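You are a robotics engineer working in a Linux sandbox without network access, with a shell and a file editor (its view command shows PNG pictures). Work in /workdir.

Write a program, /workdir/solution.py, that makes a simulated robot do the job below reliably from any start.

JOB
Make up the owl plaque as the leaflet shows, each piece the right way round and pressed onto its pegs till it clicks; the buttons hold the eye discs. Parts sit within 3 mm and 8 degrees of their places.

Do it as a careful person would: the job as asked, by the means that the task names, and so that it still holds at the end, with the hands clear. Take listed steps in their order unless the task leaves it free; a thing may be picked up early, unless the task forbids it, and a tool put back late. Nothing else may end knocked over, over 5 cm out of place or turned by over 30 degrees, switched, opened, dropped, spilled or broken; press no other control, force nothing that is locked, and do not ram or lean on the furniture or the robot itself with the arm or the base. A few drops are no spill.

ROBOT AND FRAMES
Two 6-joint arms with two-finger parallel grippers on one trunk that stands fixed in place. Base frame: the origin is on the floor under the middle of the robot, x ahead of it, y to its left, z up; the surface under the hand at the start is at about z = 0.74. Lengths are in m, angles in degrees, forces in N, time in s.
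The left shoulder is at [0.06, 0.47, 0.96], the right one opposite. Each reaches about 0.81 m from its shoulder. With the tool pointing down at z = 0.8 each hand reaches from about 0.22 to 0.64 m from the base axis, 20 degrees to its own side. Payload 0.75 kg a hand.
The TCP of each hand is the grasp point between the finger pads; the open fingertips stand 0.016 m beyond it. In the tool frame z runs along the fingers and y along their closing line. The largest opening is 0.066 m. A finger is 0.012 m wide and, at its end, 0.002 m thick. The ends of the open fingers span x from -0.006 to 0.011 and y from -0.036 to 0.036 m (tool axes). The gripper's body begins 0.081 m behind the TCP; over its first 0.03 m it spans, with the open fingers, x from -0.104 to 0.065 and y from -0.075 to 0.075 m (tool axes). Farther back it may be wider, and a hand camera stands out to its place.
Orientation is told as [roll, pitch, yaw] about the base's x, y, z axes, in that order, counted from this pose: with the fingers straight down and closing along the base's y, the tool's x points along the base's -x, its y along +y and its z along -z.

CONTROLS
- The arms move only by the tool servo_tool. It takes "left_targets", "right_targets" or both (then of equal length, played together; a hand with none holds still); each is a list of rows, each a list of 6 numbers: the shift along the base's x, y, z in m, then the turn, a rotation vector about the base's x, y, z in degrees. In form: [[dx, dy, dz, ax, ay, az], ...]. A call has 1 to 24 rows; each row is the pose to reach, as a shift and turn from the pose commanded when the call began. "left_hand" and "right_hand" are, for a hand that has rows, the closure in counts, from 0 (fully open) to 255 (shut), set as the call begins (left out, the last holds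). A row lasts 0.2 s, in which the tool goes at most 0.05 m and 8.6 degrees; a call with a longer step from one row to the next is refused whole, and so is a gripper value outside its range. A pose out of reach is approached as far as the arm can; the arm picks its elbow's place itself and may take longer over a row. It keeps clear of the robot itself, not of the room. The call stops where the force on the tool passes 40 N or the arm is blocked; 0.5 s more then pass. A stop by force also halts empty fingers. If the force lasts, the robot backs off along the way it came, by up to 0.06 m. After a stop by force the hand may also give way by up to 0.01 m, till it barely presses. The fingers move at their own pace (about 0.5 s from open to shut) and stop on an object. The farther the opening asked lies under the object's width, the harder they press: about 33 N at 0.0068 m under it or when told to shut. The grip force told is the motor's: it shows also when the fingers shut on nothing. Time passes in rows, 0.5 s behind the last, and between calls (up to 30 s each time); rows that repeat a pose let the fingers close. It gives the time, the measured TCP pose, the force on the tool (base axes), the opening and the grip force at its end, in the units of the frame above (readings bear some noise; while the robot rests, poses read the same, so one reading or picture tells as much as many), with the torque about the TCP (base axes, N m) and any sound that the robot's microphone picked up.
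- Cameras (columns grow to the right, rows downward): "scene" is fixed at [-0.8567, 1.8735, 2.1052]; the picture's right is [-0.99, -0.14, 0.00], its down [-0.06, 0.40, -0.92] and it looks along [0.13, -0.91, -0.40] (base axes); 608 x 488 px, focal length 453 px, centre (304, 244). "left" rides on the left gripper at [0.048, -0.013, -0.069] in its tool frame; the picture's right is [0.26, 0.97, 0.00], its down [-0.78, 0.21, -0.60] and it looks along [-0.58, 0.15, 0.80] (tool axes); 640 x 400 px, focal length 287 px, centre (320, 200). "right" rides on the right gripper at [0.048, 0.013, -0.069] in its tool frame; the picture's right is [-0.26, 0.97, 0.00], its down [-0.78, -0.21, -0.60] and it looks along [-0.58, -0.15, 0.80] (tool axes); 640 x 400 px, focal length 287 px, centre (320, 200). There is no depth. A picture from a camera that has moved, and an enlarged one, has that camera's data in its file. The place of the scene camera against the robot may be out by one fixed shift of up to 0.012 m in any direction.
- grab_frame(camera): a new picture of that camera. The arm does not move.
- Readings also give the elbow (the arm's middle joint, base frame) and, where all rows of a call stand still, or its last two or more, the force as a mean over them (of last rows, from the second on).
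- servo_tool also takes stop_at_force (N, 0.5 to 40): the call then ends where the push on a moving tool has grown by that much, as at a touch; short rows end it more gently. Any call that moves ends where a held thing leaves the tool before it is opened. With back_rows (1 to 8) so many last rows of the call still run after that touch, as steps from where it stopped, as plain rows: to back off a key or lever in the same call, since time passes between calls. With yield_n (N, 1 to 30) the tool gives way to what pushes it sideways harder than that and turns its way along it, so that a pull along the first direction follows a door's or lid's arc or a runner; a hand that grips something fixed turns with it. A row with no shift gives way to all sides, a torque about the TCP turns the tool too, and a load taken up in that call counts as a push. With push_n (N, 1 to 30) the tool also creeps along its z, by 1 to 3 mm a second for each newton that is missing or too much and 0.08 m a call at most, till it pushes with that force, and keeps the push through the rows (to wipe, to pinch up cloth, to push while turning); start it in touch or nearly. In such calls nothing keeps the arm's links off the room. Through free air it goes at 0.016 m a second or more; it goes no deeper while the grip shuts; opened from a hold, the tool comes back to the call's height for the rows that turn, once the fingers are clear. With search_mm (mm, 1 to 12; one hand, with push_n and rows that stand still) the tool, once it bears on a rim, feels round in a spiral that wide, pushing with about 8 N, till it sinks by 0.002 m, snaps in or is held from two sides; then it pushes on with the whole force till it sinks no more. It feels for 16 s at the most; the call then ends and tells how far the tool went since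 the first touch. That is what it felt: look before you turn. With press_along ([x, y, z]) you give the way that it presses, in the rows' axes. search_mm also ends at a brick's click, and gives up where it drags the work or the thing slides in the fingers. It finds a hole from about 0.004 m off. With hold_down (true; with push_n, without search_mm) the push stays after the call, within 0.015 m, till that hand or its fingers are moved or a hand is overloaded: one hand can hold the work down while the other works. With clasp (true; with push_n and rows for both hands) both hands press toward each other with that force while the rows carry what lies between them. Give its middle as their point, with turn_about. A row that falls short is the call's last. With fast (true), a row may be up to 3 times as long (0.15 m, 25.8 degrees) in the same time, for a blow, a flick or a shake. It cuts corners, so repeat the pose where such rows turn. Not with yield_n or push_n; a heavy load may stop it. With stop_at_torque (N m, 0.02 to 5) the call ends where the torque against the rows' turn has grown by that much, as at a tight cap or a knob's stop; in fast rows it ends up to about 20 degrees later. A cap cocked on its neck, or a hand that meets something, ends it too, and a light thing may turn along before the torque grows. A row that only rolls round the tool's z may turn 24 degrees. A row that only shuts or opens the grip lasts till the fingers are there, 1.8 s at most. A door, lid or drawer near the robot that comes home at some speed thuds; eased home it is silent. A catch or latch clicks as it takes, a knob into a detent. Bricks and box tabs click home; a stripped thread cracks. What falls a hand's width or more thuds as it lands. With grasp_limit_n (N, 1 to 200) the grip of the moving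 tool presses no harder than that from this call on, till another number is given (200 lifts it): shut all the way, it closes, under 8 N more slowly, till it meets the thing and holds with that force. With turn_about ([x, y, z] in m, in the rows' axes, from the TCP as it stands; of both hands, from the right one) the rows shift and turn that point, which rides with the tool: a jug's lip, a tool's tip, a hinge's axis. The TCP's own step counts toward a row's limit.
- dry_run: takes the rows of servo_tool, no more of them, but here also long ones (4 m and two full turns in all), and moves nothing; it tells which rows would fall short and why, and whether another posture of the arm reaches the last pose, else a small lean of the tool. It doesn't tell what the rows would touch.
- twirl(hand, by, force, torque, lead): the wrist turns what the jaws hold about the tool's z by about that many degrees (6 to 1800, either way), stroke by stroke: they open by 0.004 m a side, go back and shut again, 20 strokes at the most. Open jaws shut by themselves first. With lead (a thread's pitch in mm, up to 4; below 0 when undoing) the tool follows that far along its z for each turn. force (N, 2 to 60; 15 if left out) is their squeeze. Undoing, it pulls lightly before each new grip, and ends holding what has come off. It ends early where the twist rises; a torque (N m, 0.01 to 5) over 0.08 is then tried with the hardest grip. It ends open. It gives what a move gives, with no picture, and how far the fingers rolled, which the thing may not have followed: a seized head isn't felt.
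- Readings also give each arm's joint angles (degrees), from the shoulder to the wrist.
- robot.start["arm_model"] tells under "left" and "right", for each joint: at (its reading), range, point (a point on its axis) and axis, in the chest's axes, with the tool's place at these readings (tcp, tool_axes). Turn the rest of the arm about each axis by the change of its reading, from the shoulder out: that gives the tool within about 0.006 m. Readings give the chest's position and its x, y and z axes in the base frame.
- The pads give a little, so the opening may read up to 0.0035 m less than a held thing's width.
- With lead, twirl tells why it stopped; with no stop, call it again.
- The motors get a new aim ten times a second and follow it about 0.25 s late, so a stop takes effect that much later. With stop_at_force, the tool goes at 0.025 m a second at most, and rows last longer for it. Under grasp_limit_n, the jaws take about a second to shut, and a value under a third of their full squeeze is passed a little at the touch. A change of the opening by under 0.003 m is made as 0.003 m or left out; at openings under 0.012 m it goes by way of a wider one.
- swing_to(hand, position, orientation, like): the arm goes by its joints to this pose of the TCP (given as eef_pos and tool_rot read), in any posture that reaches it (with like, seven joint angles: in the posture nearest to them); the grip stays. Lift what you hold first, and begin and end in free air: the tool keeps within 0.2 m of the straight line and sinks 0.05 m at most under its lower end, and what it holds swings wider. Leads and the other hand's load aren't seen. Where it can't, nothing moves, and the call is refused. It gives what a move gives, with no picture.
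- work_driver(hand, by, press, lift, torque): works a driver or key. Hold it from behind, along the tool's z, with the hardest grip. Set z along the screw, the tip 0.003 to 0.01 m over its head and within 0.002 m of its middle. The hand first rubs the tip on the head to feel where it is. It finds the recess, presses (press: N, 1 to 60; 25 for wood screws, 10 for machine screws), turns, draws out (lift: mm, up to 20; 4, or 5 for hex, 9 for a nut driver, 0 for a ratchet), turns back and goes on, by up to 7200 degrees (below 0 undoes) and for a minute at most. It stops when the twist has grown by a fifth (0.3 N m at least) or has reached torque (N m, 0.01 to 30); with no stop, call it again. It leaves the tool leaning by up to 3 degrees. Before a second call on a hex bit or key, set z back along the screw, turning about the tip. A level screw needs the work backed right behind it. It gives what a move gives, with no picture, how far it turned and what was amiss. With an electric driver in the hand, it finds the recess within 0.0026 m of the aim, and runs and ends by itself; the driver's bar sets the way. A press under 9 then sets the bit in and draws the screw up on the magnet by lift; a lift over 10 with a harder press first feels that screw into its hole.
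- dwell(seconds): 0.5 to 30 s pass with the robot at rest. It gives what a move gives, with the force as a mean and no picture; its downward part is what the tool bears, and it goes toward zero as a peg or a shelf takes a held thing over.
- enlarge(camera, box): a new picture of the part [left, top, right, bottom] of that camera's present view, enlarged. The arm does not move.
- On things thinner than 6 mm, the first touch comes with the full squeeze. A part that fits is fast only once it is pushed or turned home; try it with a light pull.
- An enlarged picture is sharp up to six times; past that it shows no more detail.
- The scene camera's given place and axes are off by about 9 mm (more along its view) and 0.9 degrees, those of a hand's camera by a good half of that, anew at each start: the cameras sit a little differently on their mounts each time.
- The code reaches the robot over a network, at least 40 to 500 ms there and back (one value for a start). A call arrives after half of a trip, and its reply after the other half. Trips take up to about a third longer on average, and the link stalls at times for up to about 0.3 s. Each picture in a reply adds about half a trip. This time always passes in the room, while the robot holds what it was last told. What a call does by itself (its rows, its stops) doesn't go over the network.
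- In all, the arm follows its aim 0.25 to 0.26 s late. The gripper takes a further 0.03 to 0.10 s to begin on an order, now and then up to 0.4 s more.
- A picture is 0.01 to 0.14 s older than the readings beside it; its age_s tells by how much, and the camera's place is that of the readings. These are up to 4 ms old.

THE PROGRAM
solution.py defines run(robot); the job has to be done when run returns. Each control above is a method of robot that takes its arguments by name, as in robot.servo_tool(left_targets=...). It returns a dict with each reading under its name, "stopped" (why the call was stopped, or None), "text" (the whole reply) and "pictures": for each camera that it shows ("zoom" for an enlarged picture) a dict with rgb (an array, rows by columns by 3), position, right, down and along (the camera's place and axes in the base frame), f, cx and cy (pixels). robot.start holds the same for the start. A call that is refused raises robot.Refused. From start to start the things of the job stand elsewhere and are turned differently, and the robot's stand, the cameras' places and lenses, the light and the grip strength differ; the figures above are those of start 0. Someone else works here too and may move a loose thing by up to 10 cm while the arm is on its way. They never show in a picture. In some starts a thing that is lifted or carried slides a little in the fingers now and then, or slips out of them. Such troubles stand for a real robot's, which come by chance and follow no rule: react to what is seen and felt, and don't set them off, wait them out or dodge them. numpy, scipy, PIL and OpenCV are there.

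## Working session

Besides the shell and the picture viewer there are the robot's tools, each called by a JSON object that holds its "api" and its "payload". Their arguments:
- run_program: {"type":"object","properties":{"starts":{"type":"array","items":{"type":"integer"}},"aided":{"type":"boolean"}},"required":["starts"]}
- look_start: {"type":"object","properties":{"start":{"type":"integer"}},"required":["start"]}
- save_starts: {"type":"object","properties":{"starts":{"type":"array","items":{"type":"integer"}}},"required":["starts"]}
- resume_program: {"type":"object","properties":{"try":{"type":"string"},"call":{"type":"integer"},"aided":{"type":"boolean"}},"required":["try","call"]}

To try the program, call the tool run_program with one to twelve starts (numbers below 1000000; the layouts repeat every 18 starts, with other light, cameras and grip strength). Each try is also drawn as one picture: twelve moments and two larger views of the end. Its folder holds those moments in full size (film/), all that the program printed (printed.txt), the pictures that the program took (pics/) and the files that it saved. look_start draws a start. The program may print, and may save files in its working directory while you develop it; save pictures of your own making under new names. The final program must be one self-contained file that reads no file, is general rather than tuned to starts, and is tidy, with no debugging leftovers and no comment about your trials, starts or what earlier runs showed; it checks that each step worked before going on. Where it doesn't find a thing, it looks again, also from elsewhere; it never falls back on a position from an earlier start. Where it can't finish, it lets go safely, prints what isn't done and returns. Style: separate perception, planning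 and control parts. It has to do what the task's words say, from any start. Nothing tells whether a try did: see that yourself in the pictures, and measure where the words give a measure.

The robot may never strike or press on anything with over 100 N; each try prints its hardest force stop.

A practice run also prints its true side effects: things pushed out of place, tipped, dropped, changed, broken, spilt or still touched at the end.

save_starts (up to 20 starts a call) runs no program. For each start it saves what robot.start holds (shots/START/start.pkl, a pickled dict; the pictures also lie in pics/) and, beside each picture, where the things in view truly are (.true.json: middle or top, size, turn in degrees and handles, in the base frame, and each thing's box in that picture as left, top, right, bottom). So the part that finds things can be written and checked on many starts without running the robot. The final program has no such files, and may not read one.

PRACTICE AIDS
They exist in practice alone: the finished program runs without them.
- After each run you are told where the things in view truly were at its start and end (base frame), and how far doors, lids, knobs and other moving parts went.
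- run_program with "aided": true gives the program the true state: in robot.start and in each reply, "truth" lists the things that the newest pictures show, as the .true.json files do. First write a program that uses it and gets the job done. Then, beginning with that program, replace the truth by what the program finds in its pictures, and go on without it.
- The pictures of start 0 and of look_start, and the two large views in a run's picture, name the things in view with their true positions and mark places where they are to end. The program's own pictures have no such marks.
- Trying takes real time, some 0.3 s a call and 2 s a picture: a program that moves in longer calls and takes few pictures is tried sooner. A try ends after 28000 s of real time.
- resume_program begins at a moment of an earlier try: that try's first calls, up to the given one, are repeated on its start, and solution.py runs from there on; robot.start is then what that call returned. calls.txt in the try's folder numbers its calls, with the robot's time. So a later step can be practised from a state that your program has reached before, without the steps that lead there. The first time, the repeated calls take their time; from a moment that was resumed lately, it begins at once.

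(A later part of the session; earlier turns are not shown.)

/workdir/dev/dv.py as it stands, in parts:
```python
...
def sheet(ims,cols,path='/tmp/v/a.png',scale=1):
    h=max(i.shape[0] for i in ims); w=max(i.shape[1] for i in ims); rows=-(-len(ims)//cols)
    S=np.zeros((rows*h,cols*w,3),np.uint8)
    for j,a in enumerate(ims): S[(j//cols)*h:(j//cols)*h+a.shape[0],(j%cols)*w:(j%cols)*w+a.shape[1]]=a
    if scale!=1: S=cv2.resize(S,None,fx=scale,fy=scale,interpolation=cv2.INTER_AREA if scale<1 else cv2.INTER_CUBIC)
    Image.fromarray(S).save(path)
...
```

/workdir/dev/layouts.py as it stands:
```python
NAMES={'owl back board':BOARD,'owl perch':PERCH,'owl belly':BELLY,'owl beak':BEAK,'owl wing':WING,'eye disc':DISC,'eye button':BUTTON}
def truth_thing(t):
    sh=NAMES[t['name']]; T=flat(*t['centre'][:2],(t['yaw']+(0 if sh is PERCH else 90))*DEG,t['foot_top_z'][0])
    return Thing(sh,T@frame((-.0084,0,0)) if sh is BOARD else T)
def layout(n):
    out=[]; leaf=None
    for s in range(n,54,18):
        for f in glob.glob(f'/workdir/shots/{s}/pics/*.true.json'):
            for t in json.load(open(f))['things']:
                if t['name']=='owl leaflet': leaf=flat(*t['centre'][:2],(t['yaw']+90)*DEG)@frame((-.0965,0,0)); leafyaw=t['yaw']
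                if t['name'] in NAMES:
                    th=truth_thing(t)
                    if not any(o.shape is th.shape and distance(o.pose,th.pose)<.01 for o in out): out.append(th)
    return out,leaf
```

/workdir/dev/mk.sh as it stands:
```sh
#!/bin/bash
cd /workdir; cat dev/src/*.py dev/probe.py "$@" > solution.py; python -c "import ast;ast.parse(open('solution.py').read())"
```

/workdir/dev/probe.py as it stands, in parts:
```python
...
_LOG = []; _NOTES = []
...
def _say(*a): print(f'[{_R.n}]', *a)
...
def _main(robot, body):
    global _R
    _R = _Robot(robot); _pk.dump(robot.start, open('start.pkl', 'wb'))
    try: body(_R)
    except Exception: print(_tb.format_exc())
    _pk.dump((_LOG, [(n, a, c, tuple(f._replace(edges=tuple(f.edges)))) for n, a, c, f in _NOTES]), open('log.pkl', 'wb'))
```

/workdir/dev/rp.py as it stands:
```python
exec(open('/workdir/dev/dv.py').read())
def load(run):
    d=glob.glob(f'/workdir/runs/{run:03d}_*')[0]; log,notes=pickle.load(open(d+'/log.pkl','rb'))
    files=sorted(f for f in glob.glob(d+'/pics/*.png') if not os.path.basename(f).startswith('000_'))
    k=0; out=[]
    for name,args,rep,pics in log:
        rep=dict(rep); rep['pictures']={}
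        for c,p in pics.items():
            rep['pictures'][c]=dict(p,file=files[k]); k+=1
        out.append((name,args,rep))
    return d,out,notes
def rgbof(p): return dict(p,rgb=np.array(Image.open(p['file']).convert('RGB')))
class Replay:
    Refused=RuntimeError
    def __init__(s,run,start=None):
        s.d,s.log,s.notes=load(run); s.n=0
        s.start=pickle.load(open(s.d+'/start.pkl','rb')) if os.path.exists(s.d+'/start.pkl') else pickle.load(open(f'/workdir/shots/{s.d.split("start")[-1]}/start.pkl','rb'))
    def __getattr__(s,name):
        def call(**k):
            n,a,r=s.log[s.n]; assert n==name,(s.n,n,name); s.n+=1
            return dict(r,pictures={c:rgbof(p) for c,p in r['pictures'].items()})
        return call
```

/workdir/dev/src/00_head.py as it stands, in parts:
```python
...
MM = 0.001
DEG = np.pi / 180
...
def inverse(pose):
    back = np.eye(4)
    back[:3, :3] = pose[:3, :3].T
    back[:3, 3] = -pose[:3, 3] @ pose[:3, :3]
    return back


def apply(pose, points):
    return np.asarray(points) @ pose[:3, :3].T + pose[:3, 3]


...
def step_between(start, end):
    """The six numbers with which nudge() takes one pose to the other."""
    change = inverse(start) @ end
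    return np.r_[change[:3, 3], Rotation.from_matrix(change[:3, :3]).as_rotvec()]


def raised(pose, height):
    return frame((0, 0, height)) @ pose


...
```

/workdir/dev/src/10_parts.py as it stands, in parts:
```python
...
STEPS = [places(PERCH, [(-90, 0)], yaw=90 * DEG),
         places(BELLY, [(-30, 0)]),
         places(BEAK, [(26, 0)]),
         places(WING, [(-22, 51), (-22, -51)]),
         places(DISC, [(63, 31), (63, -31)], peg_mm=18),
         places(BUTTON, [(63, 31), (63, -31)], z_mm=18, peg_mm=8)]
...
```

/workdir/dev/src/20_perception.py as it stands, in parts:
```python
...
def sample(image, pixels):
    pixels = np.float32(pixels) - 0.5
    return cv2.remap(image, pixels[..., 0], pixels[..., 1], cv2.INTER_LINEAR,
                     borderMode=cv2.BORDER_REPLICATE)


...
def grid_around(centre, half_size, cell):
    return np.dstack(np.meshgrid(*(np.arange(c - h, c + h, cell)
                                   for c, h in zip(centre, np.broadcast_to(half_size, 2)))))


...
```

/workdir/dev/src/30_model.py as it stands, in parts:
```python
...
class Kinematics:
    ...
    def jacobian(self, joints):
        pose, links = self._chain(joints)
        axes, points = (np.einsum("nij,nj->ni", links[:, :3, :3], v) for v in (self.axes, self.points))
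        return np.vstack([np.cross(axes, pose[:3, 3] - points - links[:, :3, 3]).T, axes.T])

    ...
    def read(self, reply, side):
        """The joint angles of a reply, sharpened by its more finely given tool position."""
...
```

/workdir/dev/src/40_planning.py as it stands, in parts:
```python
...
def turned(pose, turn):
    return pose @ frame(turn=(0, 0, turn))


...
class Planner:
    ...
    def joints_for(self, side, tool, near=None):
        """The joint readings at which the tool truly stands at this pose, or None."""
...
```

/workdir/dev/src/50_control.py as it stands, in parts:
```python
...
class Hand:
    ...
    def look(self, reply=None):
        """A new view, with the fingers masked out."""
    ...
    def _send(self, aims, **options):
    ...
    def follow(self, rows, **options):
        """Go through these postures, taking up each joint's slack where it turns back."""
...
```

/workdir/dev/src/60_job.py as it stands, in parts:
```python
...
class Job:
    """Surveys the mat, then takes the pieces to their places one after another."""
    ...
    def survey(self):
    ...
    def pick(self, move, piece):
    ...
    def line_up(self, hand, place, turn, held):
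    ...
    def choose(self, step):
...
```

View /tmp/v/a.png

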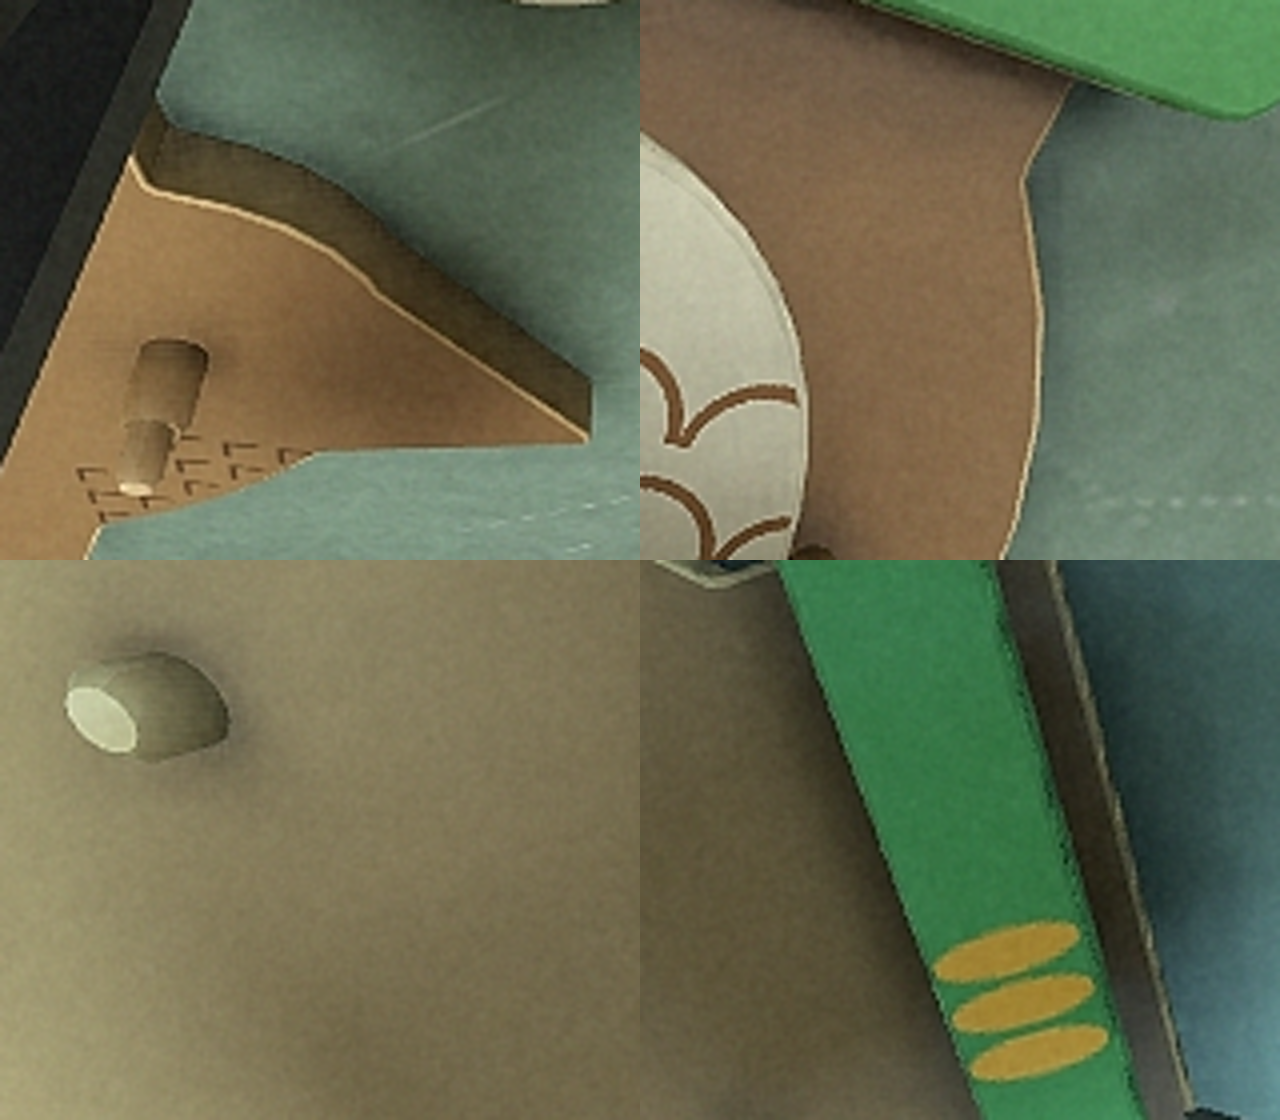

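```bash
cd /workdir; cat > dev/x2.py <<'E'
def _body(robot):
    def show(o):
        print([v for k, v in o.items() if k.startswith('right_') and 'joint' not in k and 'elbow' not in k], [k for k in o if not k.startswith(('left', 'right', 'chest'))][3:-2])
        print('   ', [(t['name'][4:], t['centre'], t['yaw'], t['foot_top_z']) for t in o['truth'] if 'perch' in t['name'] or 'board' in t['name']])
    robot.grab_frame(camera='right')
    robot.enlarge(camera='right', box=[200,0,400,140])
    for k in range(9):
        show(robot.servo_tool(right_targets=[[0, 0, .005, 0, 0, 0]]))
    robot.grab_frame(camera='right')
def run(robot): _main(robot, _body)
E
dev/mk.sh dev/x2.py
```

```text
(no output)
```

{"api": "resume_program", "payload": {"try": "011_start3", "call": 72, "aided": true}}

```text
start 3: the program ran to its end; ended at 126 s after 12 calls; force stops 0; side effects: owl perch is still touched; picture: runs/013_start3/film.png
truly, at the start (base frame, m): owl back board middle [0.38, 0.012, 0.753], turned -90.0 degrees; eye disc middle [0.347, 0.258, 0.745], turned -118.0 degrees; eye disc middle [0.292, -0.271, 0.745], turned 53.0 degrees; owl perch middle [0.375, -0.178, 0.745], turned 29.0 degrees; owl belly middle [0.377, 0.163, 0.745], turned -141.0 degrees; owl beak middle [0.505, 0.134, 0.745], turned -177.0 degrees; owl wing middle [0.456, 0.287, 0.745], turned 118.0 degrees; owl wing middle [0.504, -0.301, 0.745], turned 28.0 degrees; eye button middle [0.538, -0.136, 0.745], turned -1.0 degrees; eye button middle [0.531, -0.032, 0.745], turned -179.0 degrees
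truly, at the end (base frame, m): owl back board middle [0.378, 0.008, 0.753], turned -90.0 degrees; eye disc middle [0.347, 0.258, 0.745], turned -118.0 degrees; eye disc middle [0.292, -0.271, 0.745], turned 53.0 degrees; owl perch middle [0.279, 0.008, 0.771], turned 90.0 degrees; owl belly middle [0.377, 0.163, 0.745], turned -141.0 degrees; owl beak middle [0.505, 0.134, 0.745], turned -177.0 degrees; owl wing middle [0.456, 0.287, 0.745], turned 118.0 degrees; bead box middle [0.238, 0.535, 0.749], turned -82.0 degrees; ribbon reel middle [0.388, 0.585, 0.749], turned -110.0 degrees; pink mailer right inner wall middle [0.266, 0.626, 0.741], turned to 0.0 degrees (shut 90.0, open 0.0); pink mailer right wall top middle [0.266, 0.66, 0.741], turned to 0.0 degrees (shut 90.0, open 0.0); pink mailer right outer wall middle [0.266, 0.695, 0.741], turned to -0.0 degrees (shut 90.0, open 0.0); pink mailer right back ear middle [0.355, 0.704, 0.741], turned to 0.0 degrees (shut 90.0, open 0.0); pink mailer right front ear middle [0.176, 0.704, 0.741], turned to -0.0 degrees (shut 90.0, open 0.0); owl leaflet middle [0.682, 0.02, 0.873], turned -90.0 degrees; pink mailer right lid wing middle [0.446, 0.715, 0.741], turned to 0.0 degrees (shut 90.0, open 0.0)
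truly, parts that move: pink mailer right inner wall turns from 90 (shut) to 0 (open) degrees: 0 at the start, 0 to 0 on the way, 0 at the end; pink mailer right wall top turns from 90 (shut) to 0 (open) degrees: 0 at the start, 0 to 0 on the way, 0 at the end; pink mailer right outer wall turns from 90 (shut) to 0 (open) degrees: -0 at the start, -0 to -0 on the way, -0 at the end; pink mailer right back ear turns from 90 (shut) to 0 (open) degrees: 0 at the start, 0 to 0 on the way, 0 at the end; pink mailer right front ear turns from 90 (shut) to 0 (open) degrees: -0 at the start, -0 to -0 on the way, -0 at the end; pink mailer right lid wing turns from 90 (shut) to 0 (open) degrees: 0 at the start, 0 to 0 on the way, 0 at the end
  [2] enlarge stopped=None ['2.86 times; it has an f, cx and cy of its own']
[[0.2763, 0.0332, 0.7667], [-3.1, -2.6, 88.4], [-3.5, -8.9, 10.7], [0.09, -0.11, -0.02], 0.015, 33.2] []
    [('back board', [0.382, 0.015, 0.753], -91.0, [0.74, 0.766]), ('perch', [0.284, 0.016, 0.756], 89.0, [0.75, 0.761])]
[[0.276, 0.0327, 0.7668], [-3.0, -2.5, 88.4], [-1.5, -5.2, 4.3], [0.28, -0.25, 0.02], 0.015, 33.4] []
    [('back board', [0.382, 0.015, 0.753], -91.0, [0.74, 0.766]), ('perch', [0.283, 0.016, 0.756], 89.0, [0.75, 0.761])]
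[[0.2755, 0.0315, 0.7666], [-2.9, -2.1, 88.5], [0.8, 3.2, 0.6], [0.38, -0.23, 0.03], 0.015, 32.5] []
    [('back board', [0.381, 0.014, 0.753], -90.0, [0.74, 0.766]), ('perch', [0.283, 0.015, 0.756], 90.0, [0.75, 0.762])]
[[0.2752, 0.0301, 0.7669], [-2.7, -1.7, 88.6], [1.9, 3.9, -0.6], [0.33, -0.16, 0.06], 0.015, 33.3] []
    [('back board', [0.38, 0.013, 0.753], -90.0, [0.74, 0.766]), ('perch', [0.282, 0.013, 0.756], 90.0, [0.75, 0.762])]
[[0.2739, 0.0283, 0.7672], [-2.4, -1.2, 88.5], [3.6, 6.2, -3.1], [0.3, -0.13, 0.07], 0.015, 33.1] []
    [('back board', [0.379, 0.011, 0.753], -90.0, [0.74, 0.766]), ('perch', [0.281, 0.011, 0.756], 90.0, [0.75, 0.763])]
[[0.2729, 0.026, 0.7678], [-2.2, -0.5, 88.5], [2.4, 3.9, -4.8], [0.23, -0.15, 0.04], 0.015, 33.4] []
    [('back board', [0.378, 0.009, 0.753], -90.0, [0.74, 0.766]), ('perch', [0.28, 0.009, 0.757], 90.0, [0.75, 0.764])]
[[0.2727, 0.0257, 0.7717], [-2.1, -0.4, 88.5], [2.1, 4.1, -4.8], [0.22, -0.1, 0.04], 0.015, 33.0] []
    [('back board', [0.378, 0.008, 0.753], -90.0, [0.74, 0.766]), ('perch', [0.279, 0.009, 0.761], 90.0, [0.754, 0.769])]
[[0.2727, 0.0256, 0.7768], [-2.1, -0.4, 88.5], [1.7, 3.7, -5.9], [0.22, -0.12, 0.07], 0.015, 32.5] []
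    [('back board', [0.378, 0.008, 0.753], -90.0, [0.74, 0.766]), ('perch', [0.279, 0.008, 0.767], 90.0, [0.759, 0.774])]
[[0.2726, 0.0248, 0.7812], [-2.1, -0.2, 88.5], [0.0, 2.3, -5.6], [0.16, -0.14, 0.02], 0.015, 32.9] []
    [('back board', [0.378, 0.008, 0.753], -90.0, [0.74, 0.766]), ('perch', [0.279, 0.008, 0.771], 90.0, [0.763, 0.779])]
```

```bash
cd /workdir; cut -c1-230 runs/013_start3/printed.txt
```

```text
  [2] enlarge stopped=None ['2.86 times; it has an f, cx and cy of its own']
[[0.2763, 0.0332, 0.7667], [-3.1, -2.6, 88.4], [-3.5, -8.9, 10.7], [0.09, -0.11, -0.02], 0.015, 33.2] []
    [('back board', [0.382, 0.015, 0.753], -91.0, [0.74, 0.766]), ('perch', [0.284, 0.016, 0.756], 89.0, [0.75, 0.761])]
[[0.276, 0.0327, 0.7668], [-3.0, -2.5, 88.4], [-1.5, -5.2, 4.3], [0.28, -0.25, 0.02], 0.015, 33.4] []
    [('back board', [0.382, 0.015, 0.753], -91.0, [0.74, 0.766]), ('perch', [0.283, 0.016, 0.756], 89.0, [0.75, 0.761])]
[[0.2755, 0.0315, 0.7666], [-2.9, -2.1, 88.5], [0.8, 3.2, 0.6], [0.38, -0.23, 0.03], 0.015, 32.5] []
    [('back board', [0.381, 0.014, 0.753], -90.0, [0.74, 0.766]), ('perch', [0.283, 0.015, 0.756], 90.0, [0.75, 0.762])]
[[0.2752, 0.0301, 0.7669], [-2.7, -1.7, 88.6], [1.9, 3.9, -0.6], [0.33, -0.16, 0.06], 0.015, 33.3] []
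    [('back board', [0.38, 0.013, 0.753], -90.0, [0.74, 0.766]), ('perch', [0.282, 0.013, 0.756], 90.0, [0.75, 0.762])]
[[0.2739, 0.0283, 0.7672], [-2.4, -1.2, 88.5], [3.6, 6.2, -3.1], [0.3, -0.13, 0.07], 0.015, 33.1] []
    [('back board', [0.379, 0.011, 0.753], -90.0, [0.74, 0.766]), ('perch', [0.281, 0.011, 0.756], 90.0, [0.75, 0.763])]
[[0.2729, 0.026, 0.7678], [-2.2, -0.5, 88.5], [2.4, 3.9, -4.8], [0.23, -0.15, 0.04], 0.015, 33.4] []
    [('back board', [0.378, 0.009, 0.753], -90.0, [0.74, 0.766]), ('perch', [0.28, 0.009, 0.757], 90.0, [0.75, 0.764])]
[[0.2727, 0.0257, 0.7717], [-2.1, -0.4, 88.5], [2.1, 4.1, -4.8], [0.22, -0.1, 0.04], 0.015, 33.0] []
    [('back board', [0.378, 0.008, 0.753], -90.0, [0.74, 0.766]), ('perch', [0.279, 0.009, 0.761], 90.0, [0.754, 0.769])]
[[0.2727, 0.0256, 0.7768], [-2.1, -0.4, 88.5], [1.7, 3.7, -5.9], [0.22, -0.12, 0.07], 0.015, 32.5] []
    [('back board', [0.378, 0.008, 0.753], -90.0, [0.74, 0.766]), ('perch', [0.279, 0.008, 0.767], 90.0, [0.759, 0.774])]
[[0.2726, 0.0248, 0.7812], [-2.1, -0.2, 88.5], [0.0, 2.3, -5.6], [0.16, -0.14, 0.02], 0.015, 32.9] []
    [('back board', [0.378, 0.008, 0.753], -90.0, [0.74, 0.766]), ('perch', [0.279, 0.008, 0.771], 90.0, [0.763, 0.779])]
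```

```bash
cd /workdir; python - <<'E'
exec(open('/workdir/dev/dv.py').read())
fs=sorted(glob.glob('runs/004_start0/pics/*zoom.png')); print([(f[-12:],Image.open(f).size) for f in fs])
ims=[]
for f in fs[:6]:
    a=np.array(Image.open(f).convert('RGB'))[::-1,::-1].copy(); cv2.putText(a,f[-12:-9],(5,20),0,.7,(255,0,0),2); ims.append(a)
sheet(ims,2)
E
```

```text
[('004_zoom.png', (640, 400)), ('005_zoom.png', (640, 400)), ('006_zoom.png', (640, 400)), ('007_zoom.png', (640, 400)), ('009_zoom.png', (640, 400)), ('010_zoom.png', (640, 400)), ('017_zoom.png', (640, 400)), ('020_zoom.png', (640, 400)), ('024_zoom.png', (640, 400))]
```

View /tmp/v/a.png

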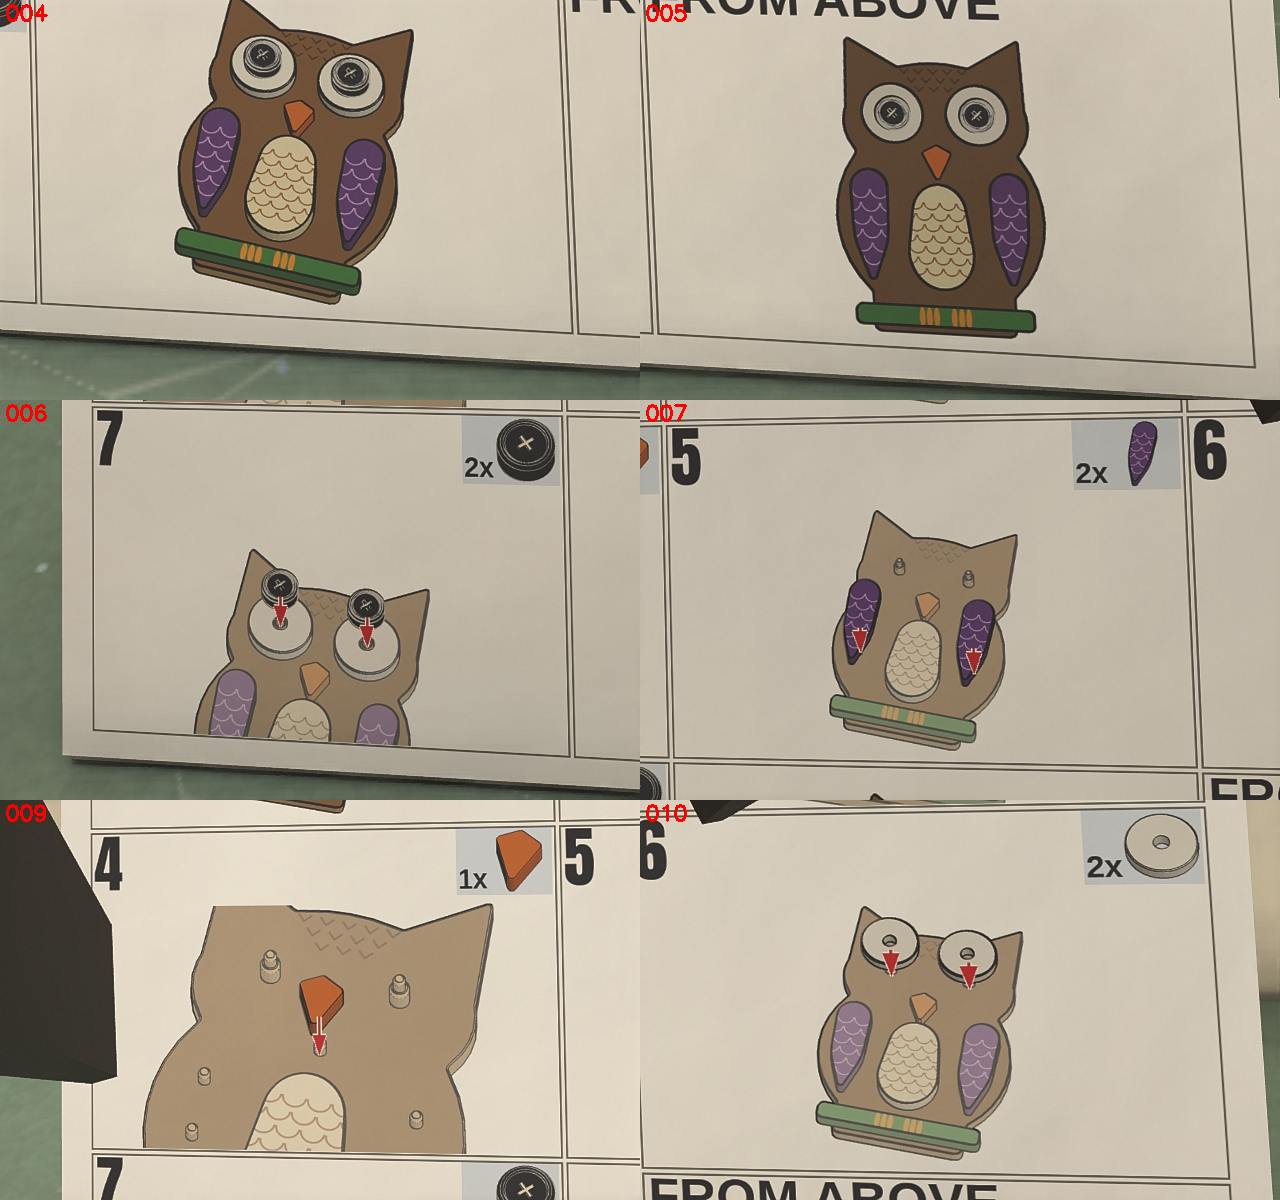

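```bash
cd /workdir; python - <<'E'
exec(open('/workdir/dev/rp.py').read())
d,log,notes=load(11); ims=[]
for m,name,cam,f in notes:
    if m in (39,43,52):
        p=rgbof(next(iter(log[m-1][2]['pictures'].values())))
        g=grid_around((0,0),(.07,.012),.00011); P=apply(inverse(cam)@f[0],np.dstack([g,np.full(g.shape[:2],.011)]))
        im=sample(p['rgb'],np.array([p['cx'],p['cy']])+p['f']*P[...,:2]/P[...,2:]); im=(255*(im/255.)**.6).astype(np.uint8)
        for y in (-.008,0,.008): im[int((y+.012)/.00011),::6]=255
        ims.append(im)
im=np.array(Image.open(glob.glob('runs/013_start3/pics/*zoom.png')[0]).convert('RGB')); 
sheet([np.vstack(ims),(255*(im/255.)**.6).astype(np.uint8)],1)
exec(open('dev/layouts.py').read())
print([[t['yaw'] for t in json.load(open(glob.glob(f'shots/{s}/pics/*{h}.true.json')[0]))['things'] if t['name']=='owl perch'] for s in range(18) for h in ('left','right')])
E
```

```text
[[], [], [155.0], [155.0], [-121.0], [-121.0], [29.0], [29.0], [24.0], [24.0], [-66.0], [-66.0], [131.0], [131.0], [124.0], [124.0], [-51.0], [-51.0], [-163.0], [-163.0], [-171.0], [-171.0], [50.0], [50.0], [72.0], [72.0], [73.0], [73.0], [83.0], [83.0], [], [], [], [], [-14.0], [-14.0]]
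```

View /tmp/v/a.png

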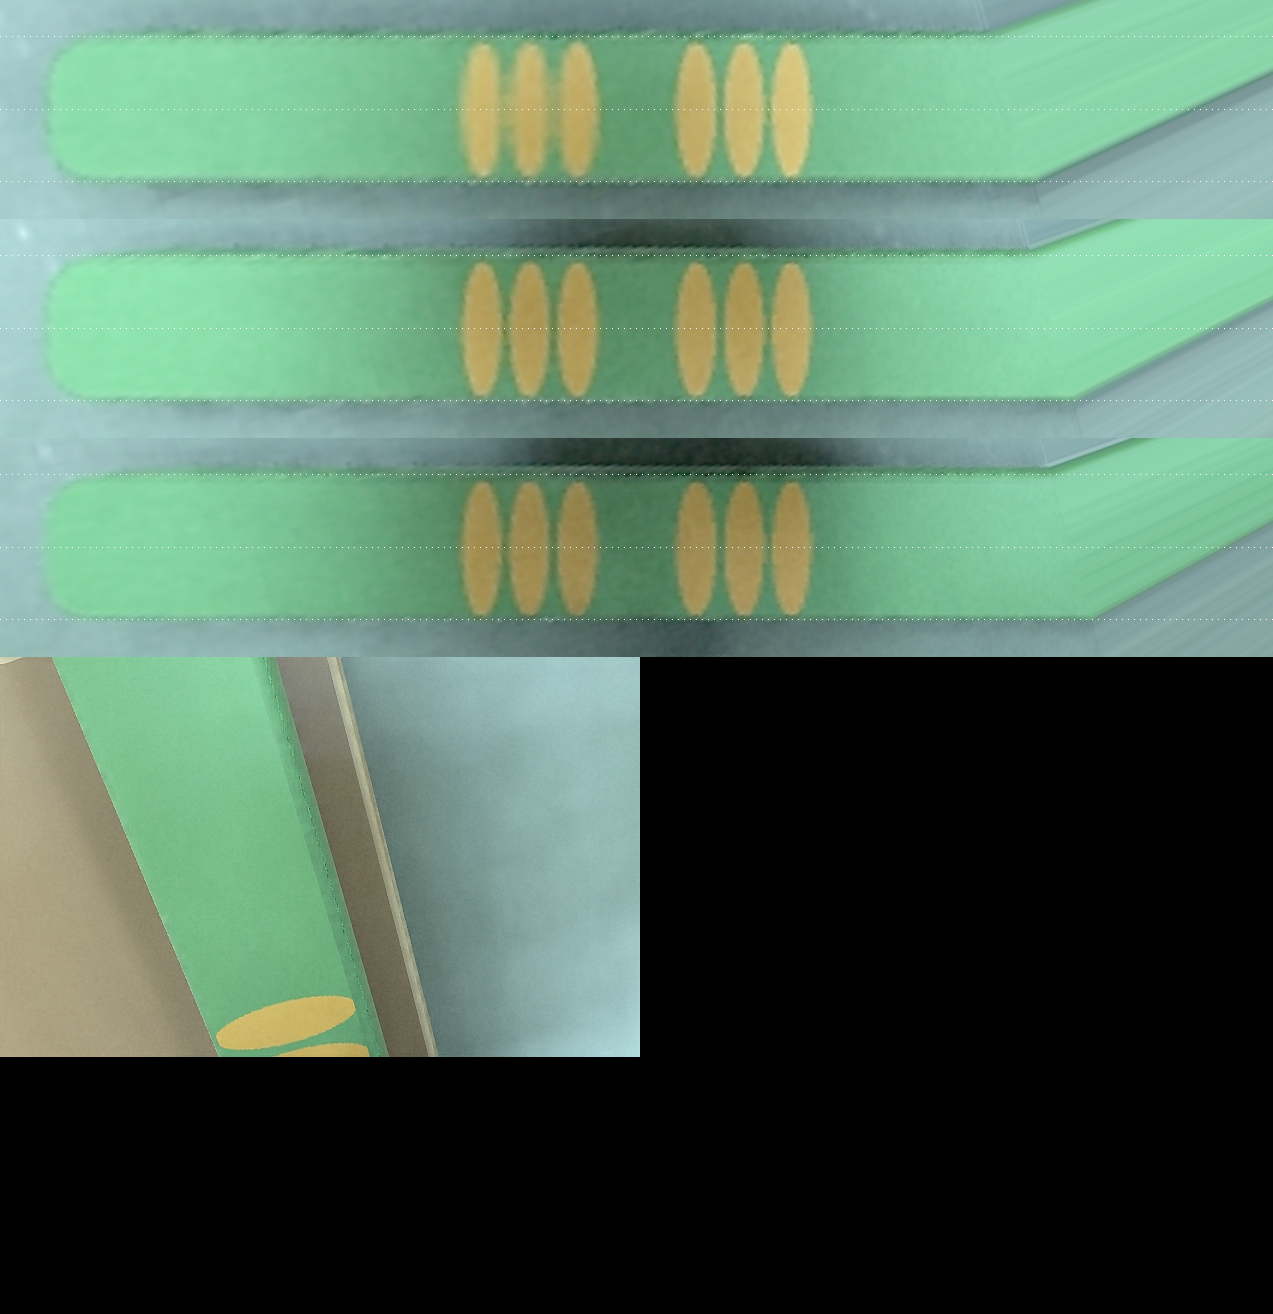

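```bash
cd /workdir; cat >> dev/probe.py <<'E'
class _Hybrid:
    """Replays the first n calls of a logged run, then goes live."""
    def __init__(s, robot, run, n):
        import glob
        from PIL import Image
        s.live, s.N, s.k, s.Refused = robot, n, 0, robot.Refused
        d = glob.glob(f'/workdir/runs/{run:03d}_*')[0]; s.log = _pk.load(open(d + '/log.pkl', 'rb'))[0]; s.start = _pk.load(open(d + '/start.pkl', 'rb'))
        s.files = iter(sorted(f for f in glob.glob(d + '/pics/*.png') if not f.split('/')[-1].startswith('000_'))); s.Image = Image
    def __getattr__(s, name):
        def call(**k):
            if s.k >= s.N: return getattr(s.live, name)(**k)
            n, a, r, pics = s.log[s.k]; assert n == name, (s.k, n, name); s.k += 1
            return dict(r, pictures={c: dict(p, rgb=np.array(s.Image.open(next(s.files)).convert('RGB'))) for c, p in pics.items()})
        return call
def _truth(*names):
    o = next(l[2] for l in _LOG[::-1] if l[2].get('truth'))
    return [(t['name'][4:], t['centre'], t['yaw'], t['foot_top_z']) for t in o['truth'] if any(n in t['name'] for n in names)]
E
cat > dev/x3.py <<'E'
def _body(robot):
    job = Job(robot); job.survey()
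    move, piece, place = job.choose(STEPS[0])
    hand, held = job.pick(move, piece)
    held = job.line_up(hand, place, move.turn, held)
    seat = turned(job.scene.board @ place.pose, move.turn)
    def state(tag):
        o = _LOG[-1][2]; _say(tag, step_between(seat, hand.tool @ held) / _UNIT, 'F', o.get(hand.side + '_contact_force'), o.get(hand.side + '_torque'), 'e', (hand.aim - hand.joints - hand.droop) / DEG, _truth('perch', 'board'))
    print('-----')
    K = np.array([3, 1.5, 6, 1.2, 5, 0.6]) / DEG
    q = job.planner.joints_for(hand.side, raised(seat, 1 * MM) @ inverse(held), hand.joints)
    hand.follow([q]); state('down')
    J = hand.arm.jacobian(q)
    for f in (4, 8, 12, 16, 20, 25, 30, 35, 40):
        tau = J.T @ [0, 0, -f, 0, 0, 0]
        hand._send([q + hand.droop + tau / K + hand.SLACK * np.tanh(tau / K / hand.SLACK)] * 2); state(f'push {f}')
    hand.look()
def run(robot): _main(_Hybrid(robot, 11, 71), _body)
E
dev/mk.sh dev/x3.py
```

```text
(no output)
```

{"api": "resume_program", "payload": {"try": "011_start3", "call": 71, "aided": true}}

```text
start 3: the program ran to its end; ended at 157 s after 11 calls; force stops 6, the hardest at 56 N; side effects: owl back is still touched; owl perch is still touched; picture: runs/014_start3/film.png
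truly, at the start (base frame, m): owl back board middle [0.38, 0.012, 0.753], turned -90.0 degrees; eye disc middle [0.347, 0.258, 0.745], turned -118.0 degrees; eye disc middle [0.292, -0.271, 0.745], turned 53.0 degrees; owl perch middle [0.375, -0.178, 0.745], turned 29.0 degrees; owl belly middle [0.377, 0.163, 0.745], turned -141.0 degrees; owl beak middle [0.505, 0.134, 0.745], turned -177.0 degrees; owl wing middle [0.456, 0.287, 0.745], turned 118.0 degrees; owl wing middle [0.504, -0.301, 0.745], turned 28.0 degrees; eye button middle [0.538, -0.136, 0.745], turned -1.0 degrees; eye button middle [0.531, -0.032, 0.745], turned -179.0 degrees
truly, at the end (base frame, m): owl back board middle [0.381, 0.013, 0.753], turned -91.0 degrees; eye disc middle [0.347, 0.258, 0.745], turned -118.0 degrees; eye disc middle [0.292, -0.271, 0.745], turned 53.0 degrees; owl perch middle [0.283, 0.017, 0.762], turned 90.0 degrees; owl belly middle [0.377, 0.163, 0.745], turned -141.0 degrees; owl beak middle [0.505, 0.134, 0.745], turned -177.0 degrees; owl wing middle [0.456, 0.287, 0.745], turned 118.0 degrees; bead box middle [0.238, 0.535, 0.749], turned -82.0 degrees; ribbon reel middle [0.388, 0.585, 0.749], turned -110.0 degrees; pink mailer right inner wall middle [0.266, 0.626, 0.741], turned to 0.0 degrees (shut 90.0, open 0.0); pink mailer right wall top middle [0.266, 0.66, 0.741], turned to 0.0 degrees (shut 90.0, open 0.0); pink mailer right outer wall middle [0.266, 0.695, 0.741], turned to -0.0 degrees (shut 90.0, open 0.0); pink mailer right front ear middle [0.176, 0.704, 0.741], turned to -0.0 degrees (shut 90.0, open 0.0); owl leaflet middle [0.682, 0.02, 0.873], turned -90.0 degrees; pink mailer right lid wing middle [0.446, 0.715, 0.741], turned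 to 0.0 degrees (shut 90.0, open 0.0)
truly, parts that move: pink mailer right inner wall turns from 90 (shut) to 0 (open) degrees: 0 at the start, 0 to 0 on the way, 0 at the end; pink mailer right wall top turns from 90 (shut) to 0 (open) degrees: 0 at the start, 0 to 0 on the way, 0 at the end; pink mailer right outer wall turns from 90 (shut) to 0 (open) degrees: -0 at the start, -0 to -0 on the way, -0 at the end; pink mailer right front ear turns from 90 (shut) to 0 (open) degrees: -0 at the start, -0 to -0 on the way, -0 at the end; pink mailer right lid wing turns from 90 (shut) to 0 (open) degrees: 0 at the start, 0 to 0 on the way, 0 at the end
force on the tool passed its limit at 53 N (the readings are from after the stop); the commanded pose is now the measured one ['stops so far: 3, the hardest at 53 N', 'stopped in row 4 (right hand): the force on the tool passed its limit at 53 N (the readings are from after the stop); the commanded pose is now the measured one']
[78] push 25 [ 2.42  0.01 -3.05 -0.02 -0.4  -0.09] F [1.4, 2.5, 2.9] [-0.23, 0.03, 0.01] e [ 0.36  0.99 -0.07 -0.11  0.4   0.14] [('back board', [0.381, 0.013, 0.753], -90.0, [0.74, 0.766]), ('perch', [0.282, 0.016, 0.762], 90.0, [0.756, 0.767])]
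  [79] servo_tool stopped=stopped in row 4 (right hand): the force on the tool passed its limit at 56 N (the readings are from after the stop); the commanded pose is now the measured one ['stops so far: 4, the hardest at 56 N', 'stopped in row 4 (right hand): the force on the tool passed its limit at 56 N (the readings are from after the stop); the commanded pose is now the measured one']
[79] push 30 [ 2.53 -0.1  -2.97 -0.04 -0.44 -0.09] F [0.6, 1.5, 3.2] [-0.22, -0.01, -0.04] e [ 0.36  0.99 -0.07 -0.11  0.4   0.14] [('back board', [0.381, 0.013, 0.753], -90.0, [0.74, 0.766]), ('perch', [0.283, 0.016, 0.762], 90.0, [0.756, 0.767])]
  [80] servo_tool stopped=stopped in row 4 (right hand): the force on the tool passed its limit at 49 N (the readings are from after the stop); the commanded pose is now the measured one ['stops so far: 5, the hardest at 56 N', 'stopped in row 4 (right hand): the force on the tool passed its limit at 49 N (the readings are from after the stop); the commanded pose is now the measured one']
[80] push 35 [ 2.51 -0.15 -3.22  0.03 -0.38 -0.17] F [1.3, 1.4, 2.7] [-0.19, -0.05, 0.02] e [ 0.36  0.99 -0.07 -0.11  0.4   0.14] [('back board', [0.381, 0.013, 0.753], -91.0, [0.74, 0.766]), ('perch', [0.283, 0.016, 0.762], 90.0, [0.756, 0.767])]
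  [81] servo_tool stopped=stopped in row 4 (right hand): the force on the tool passed its limit at 51 N (the readings are from after the stop); the commanded pose is now the measured one ['stops so far: 6, the hardest at 56 N', 'stopped in row 4 (right hand): the force on the tool passed its limit at 51 N (the readings are from after the stop); the commanded pose is now the measured one']
[81] push 40 [ 2.76 -0.26 -3.15  0.01 -0.47 -0.18] F [0.5, 1.9, 2.7] [-0.18, -0.09, -0.01] e [ 0.36  0.99 -0.07 -0.11  0.4   0.14] [('back board', [0.381, 0.013, 0.753], -91.0, [0.74, 0.766]), ('perch', [0.283, 0.017, 0.762], 90.0, [0.756, 0.767])]
```

```bash
cd /workdir; sed -n '/^-----/,$p' runs/014_start3/printed.txt | cut -c1-330 | tail -n +13
```

```text
[79] push 30 [ 2.53 -0.1  -2.97 -0.04 -0.44 -0.09] F [0.6, 1.5, 3.2] [-0.22, -0.01, -0.04] e [ 0.36  0.99 -0.07 -0.11  0.4   0.14] [('back board', [0.381, 0.013, 0.753], -90.0, [0.74, 0.766]), ('perch', [0.283, 0.016, 0.762], 90.0, [0.756, 0.767])]
  [80] servo_tool stopped=stopped in row 4 (right hand): the force on the tool passed its limit at 49 N (the readings are from after the stop); the commanded pose is now the measured one ['stops so far: 5, the hardest at 56 N', 'stopped in row 4 (right hand): the force on the tool passed its limit at 49 N (the readings are from 
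[80] push 35 [ 2.51 -0.15 -3.22  0.03 -0.38 -0.17] F [1.3, 1.4, 2.7] [-0.19, -0.05, 0.02] e [ 0.36  0.99 -0.07 -0.11  0.4   0.14] [('back board', [0.381, 0.013, 0.753], -91.0, [0.74, 0.766]), ('perch', [0.283, 0.016, 0.762], 90.0, [0.756, 0.767])]
  [81] servo_tool stopped=stopped in row 4 (right hand): the force on the tool passed its limit at 51 N (the readings are from after the stop); the commanded pose is now the measured one ['stops so far: 6, the hardest at 56 N', 'stopped in row 4 (right hand): the force on the tool passed its limit at 51 N (the readings are from 
[81] push 40 [ 2.76 -0.26 -3.15  0.01 -0.47 -0.18] F [0.5, 1.9, 2.7] [-0.18, -0.09, -0.01] e [ 0.36  0.99 -0.07 -0.11  0.4   0.14] [('back board', [0.381, 0.013, 0.753], -91.0, [0.74, 0.766]), ('perch', [0.283, 0.017, 0.762], 90.0, [0.756, 0.767])]
```

```bash
cd /workdir; sed -n '/^-----/,$p' runs/014_start3/printed.txt | cut -c1-330 | head -8
```

```text
-----
[72] down [ 3.63  0.47  5.61 -0.15 -0.5   0.05] F [0.9, 4.1, 13.2] [-0.5, 0.1, -0.06] e [-0.03  0.9   0.42  0.17 -0.44 -0.24] [('back board', [0.381, 0.013, 0.753], -90.0, [0.74, 0.766]), ('perch', [0.282, 0.016, 0.761], 90.0, [0.756, 0.767])]
[73] push 4 [ 3.76  0.57  5.38 -0.13 -0.64  0.02] F [0.3, 4.7, 23.2] [-0.44, 0.17, -0.07] e [-0.16  2.51  0.71 -0.11 -0.   -0.07] [('back board', [0.381, 0.013, 0.753], -90.0, [0.74, 0.766]), ('perch', [0.282, 0.016, 0.761], 90.0, [0.756, 0.767])]
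[74] push 8 [ 3.77  0.79  3.68 -0.1  -0.63  0.02] F [-0.6, 3.3, 28.8] [-0.36, 0.2, -0.08] e [-0.17  3.82  1.   -0.11  0.19 -0.07] [('back board', [0.381, 0.013, 0.753], -90.0, [0.74, 0.766]), ('perch', [0.282, 0.016, 0.761], 90.0, [0.756, 0.767])]
[75] push 12 [ 1.86  0.75 -3.69  0.06 -0.22  0.03] F [-0.7, 1.7, 37.7] [-0.34, 0.14, -0.11] e [-0.09  4.51  1.19 -0.06  0.59  0.02] [('back board', [0.381, 0.013, 0.753], -90.0, [0.74, 0.766]), ('perch', [0.282, 0.015, 0.761], 90.0, [0.756, 0.767])]
  [76] servo_tool stopped=stopped in row 2 (right hand): the force on the tool passed its limit at 42 N (the readings are from after the stop); the commanded pose is now the measured one ['stops so far: 1, the hardest at 42 N', 'stopped in row 2 (right hand): the force on the tool passed its limit at 42 N (the readings are from 
[76] push 16 [ 1.73  0.22 -3.3  -0.03 -0.18  0.  ] F [1.3, 2.9, 3.3] [-0.22, 0.01, 0.02] e [ 0.36  0.99 -0.07 -0.11  0.4   0.14] [('back board', [0.381, 0.013, 0.753], -90.0, [0.74, 0.766]), ('perch', [0.282, 0.016, 0.762], 90.0, [0.756, 0.767])]
  [77] servo_tool stopped=stopped in row 3 (right hand): the force on the tool passed its limit at 47 N (the readings are from after the stop); the commanded pose is now the measured one ['stops so far: 2, the hardest at 47 N', 'stopped in row 3 (right hand): the force on the tool passed its limit at 47 N (the readings are from 
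```

```bash
cd /workdir; cat > dev/x3.py <<'E'
def _body(robot):
    job = Job(robot); job.survey()
    move, piece, place = job.choose(STEPS[0])
    hand, held = job.pick(move, piece)
    held = job.line_up(hand, place, move.turn, held)
    seat = turned(job.scene.board @ place.pose, move.turn)
    def state(tag):
        o = _LOG[-1][2]; _say(tag, step_between(seat, hand.tool @ held) / _UNIT, 'F', o.get(hand.side + '_contact_force'), o.get(hand.side + '_torque'), 'e', (hand.aim - hand.joints - hand.droop) / DEG, _truth('perch', 'board'))
    print('-----')
    hand._send([hand.aim] * 8, push_n=25, search_mm=3, press_along=[0, 0, -1]); state('search')
    hand._send([hand.aim] * 4); state('still')
    hand._send([hand.aim] * 10, push_n=28, yield_n=1, press_along=[0, 0, -1]); state('yield')
    hand._send([hand.aim] * 10, push_n=28, yield_n=1, press_along=[0, 0, -1]); state('yield')
    hand.look()
def run(robot): _main(_Hybrid(robot, 11, 71), _body)
E
dev/mk.sh dev/x3.py
```

```text
(no output)
```

{"api": "resume_program", "payload": {"try": "011_start3", "call": 71}}

```text
start 3: the program ran to its end; ended at 170 s after 5 calls; force stops 0; side effects: owl back is still touched; owl perch is still touched; picture: runs/015_start3/film.png
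truly, at the start (base frame, m): owl back board middle [0.38, 0.012, 0.753], turned -90.0 degrees; eye disc middle [0.347, 0.258, 0.745], turned -118.0 degrees; eye disc middle [0.292, -0.271, 0.745], turned 53.0 degrees; owl perch middle [0.375, -0.178, 0.745], turned 29.0 degrees; owl belly middle [0.377, 0.163, 0.745], turned -141.0 degrees; owl beak middle [0.505, 0.134, 0.745], turned -177.0 degrees; owl wing middle [0.456, 0.287, 0.745], turned 118.0 degrees; owl wing middle [0.504, -0.301, 0.745], turned 28.0 degrees; eye button middle [0.538, -0.136, 0.745], turned -1.0 degrees; eye button middle [0.531, -0.032, 0.745], turned -179.0 degrees
truly, at the end (base frame, m): owl back board middle [0.383, 0.017, 0.753], turned -91.0 degrees; eye disc middle [0.347, 0.258, 0.745], turned -118.0 degrees; eye disc middle [0.292, -0.271, 0.745], turned 53.0 degrees; owl perch middle [0.284, 0.019, 0.755], turned 90.0 degrees; owl belly middle [0.377, 0.163, 0.745], turned -141.0 degrees; owl beak middle [0.505, 0.134, 0.745], turned -177.0 degrees; owl wing middle [0.456, 0.287, 0.745], turned 118.0 degrees; bead box middle [0.238, 0.535, 0.749], turned -82.0 degrees; ribbon reel middle [0.388, 0.585, 0.749], turned -110.0 degrees; pink mailer right inner wall middle [0.266, 0.626, 0.741], turned to 0.0 degrees (shut 90.0, open 0.0); pink mailer right wall top middle [0.266, 0.66, 0.741], turned to 0.0 degrees (shut 90.0, open 0.0); pink mailer right outer wall middle [0.266, 0.695, 0.741], turned to -0.0 degrees (shut 90.0, open 0.0); pink mailer right back ear middle [0.355, 0.704, 0.741], turned to 0.0 degrees (shut 90.0, open 0.0); pink mailer right front ear middle [0.176, 0.704, 0.741], turned to -0.0 degrees (shut 90.0, open 0.0); owl leaflet middle [0.682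, 0.02, 0.873], turned -90.0 degrees; pink mailer right lid wing middle [0.446, 0.715, 0.741], turned to 0.0 degrees (shut 90.0, open 0.0)
truly, parts that move: pink mailer right inner wall turns from 90 (shut) to 0 (open) degrees: 0 at the start, 0 to 0 on the way, 0 at the end; pink mailer right wall top turns from 90 (shut) to 0 (open) degrees: 0 at the start, 0 to 0 on the way, 0 at the end; pink mailer right outer wall turns from 90 (shut) to 0 (open) degrees: -0 at the start, -0 to -0 on the way, -0 at the end; pink mailer right back ear turns from 90 (shut) to 0 (open) degrees: 0 at the start, 0 to 0 on the way, 0 at the end; pink mailer right front ear turns from 90 (shut) to 0 (open) degrees: -0 at the start, -0 to -0 on the way, -0 at the end; pink mailer right lid wing turns from 90 (shut) to 0 (open) degrees: 0 at the start, 0 to 0 on the way, 0 at the end
0.3711 -0.1814 0.7400 yaw -151.8 tilt 0.0) seen 0.89 agr 0.71 tipz 9.0
[51] steer left [ 0.66  0.8  -0.41  0.03 -0.21  0.04] droop [ 0.08 -0.99 -0.4   0.02 -0.04  0.13]
[52] piece perch (0.3711 -0.1815 0.7400 yaw -151.8 tilt 0.0) seen 0.90 agr 0.74 tipz 2.3
[53] grip 0 -> 0.015 33.0
[54] held [-0.83  0.08  0.16  0.22 -0.16 -0.35]
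[55] steer left [ 0.94 -0.68  0.01  0.16 -0.41  0.14] droop [ 0.08 -1.15 -0.11 -0.18 -0.54 -0.04]
[56] go left [ 2.19  0.38  2.9   0.28  0.16 -0.49] droop [-0.19 -1.27 -0.42  0.08 -0.28  0.03]
[57] held [-0.09  0.02 -0.05 -0.33  0.01  0.02]
[57] board True (0.3712 0.0087 0.7400 yaw -1.4 tilt 0.0) seen 0.22 agr 0.93 tipz 48.8
[61] steer left [ 0.6   0.61 -0.45  0.21 -0.34  0.21] droop [ 0.05 -1.17 -0.37 -0.01 -0.06 -0.04]
[62] held [ 0.05  0.03 -0.06  0.24 -0.12  0.03]
[62] board True (0.3713 0.0088 0.7400 yaw -1.4 tilt 0.0) seen 0.16 agr 0.82 tipz 33.7
[63] steer left [-0.07  0.27  1.43  0.07  0.04 -0.06] droop [ 0.04 -1.25 -0.39  0.03  0.05 -0.02]
[64] held [ 0.    0.01 -0.01  0.02  0.    0.01]
[64] board True (0.3713 0.0088 0.7400 yaw -1.4 tilt 0.0) seen 0.13 agr 0.78 tipz 22.1
[70] steer left [ 0.33  0.73 -0.15  0.47 -0.04  0.11] droop [-0.04 -1.14 -0.43  0.15 -0.19 -0.09]
[71] held [-0.02 -0.03  0.02 -0.18  0.05 -0.03]
[71] board True (0.3713 0.0088 0.7400 yaw -1.4 tilt 0.0) seen 0.13 agr 0.80 tipz 19.7
-----
  [72] servo_tool stopped=None ['the right tool went since the first touch: [-0.0002, -0.0003, -0.0008]']
[72] search [ 2.77  0.42 -0.82 -0.61 -1.36  0.23] F [4.0, 12.8, 8.5] [-0.39, 0.16, 0.03] e [ 0.07  0.48 -1.94 -0.13  3.95  0.53] [('back board', [0.38, 0.012, 0.753], -90.0, [0.74, 0.766]), ('perch', [0.282, 0.012, 0.765], 90.0, [0.759, 0.771])]
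[73] still [ 2.57  0.43 -0.81 -0.61 -1.35  0.23] F [2.9, 12.5, 8.8] [-0.38, 0.13, 0.01] e [ 0.08  0.51 -2.   -0.13  3.97  0.53] [('back board', [0.38, 0.012, 0.753], -90.0, [0.74, 0.766]), ('perch', [0.282, 0.012, 0.765], 90.0, [0.759, 0.771])]
  [74] servo_tool stopped=None ['heard: snap']
[74] yield [ 6.59 -1.54 -3.3  -1.13 -2.48 -0.05] F [-6.5, -9.4, 31.4] [-0.6, 0.36, -0.06] e [ 0.09  0.29 -2.11 -0.07  5.55  0.23] [('back board', [0.38, 0.012, 0.753], -90.0, [0.74, 0.766]), ('perch', [0.282, 0.012, 0.765], 90.0, [0.759, 0.771])]
[75] yield [ 7.03 -1.78 -3.32 -1.2  -2.59 -0.05] F [-2.7, -2.9, 30.1] [-0.62, 0.42, -0.07] e [ 0.09  0.28 -2.11 -0.05  5.69  0.22] [('back board', [0.38, 0.012, 0.753], -90.0, [0.74, 0.766]), ('perch', [0.282, 0.012, 0.765], 90.0, [0.759, 0.771])]
```

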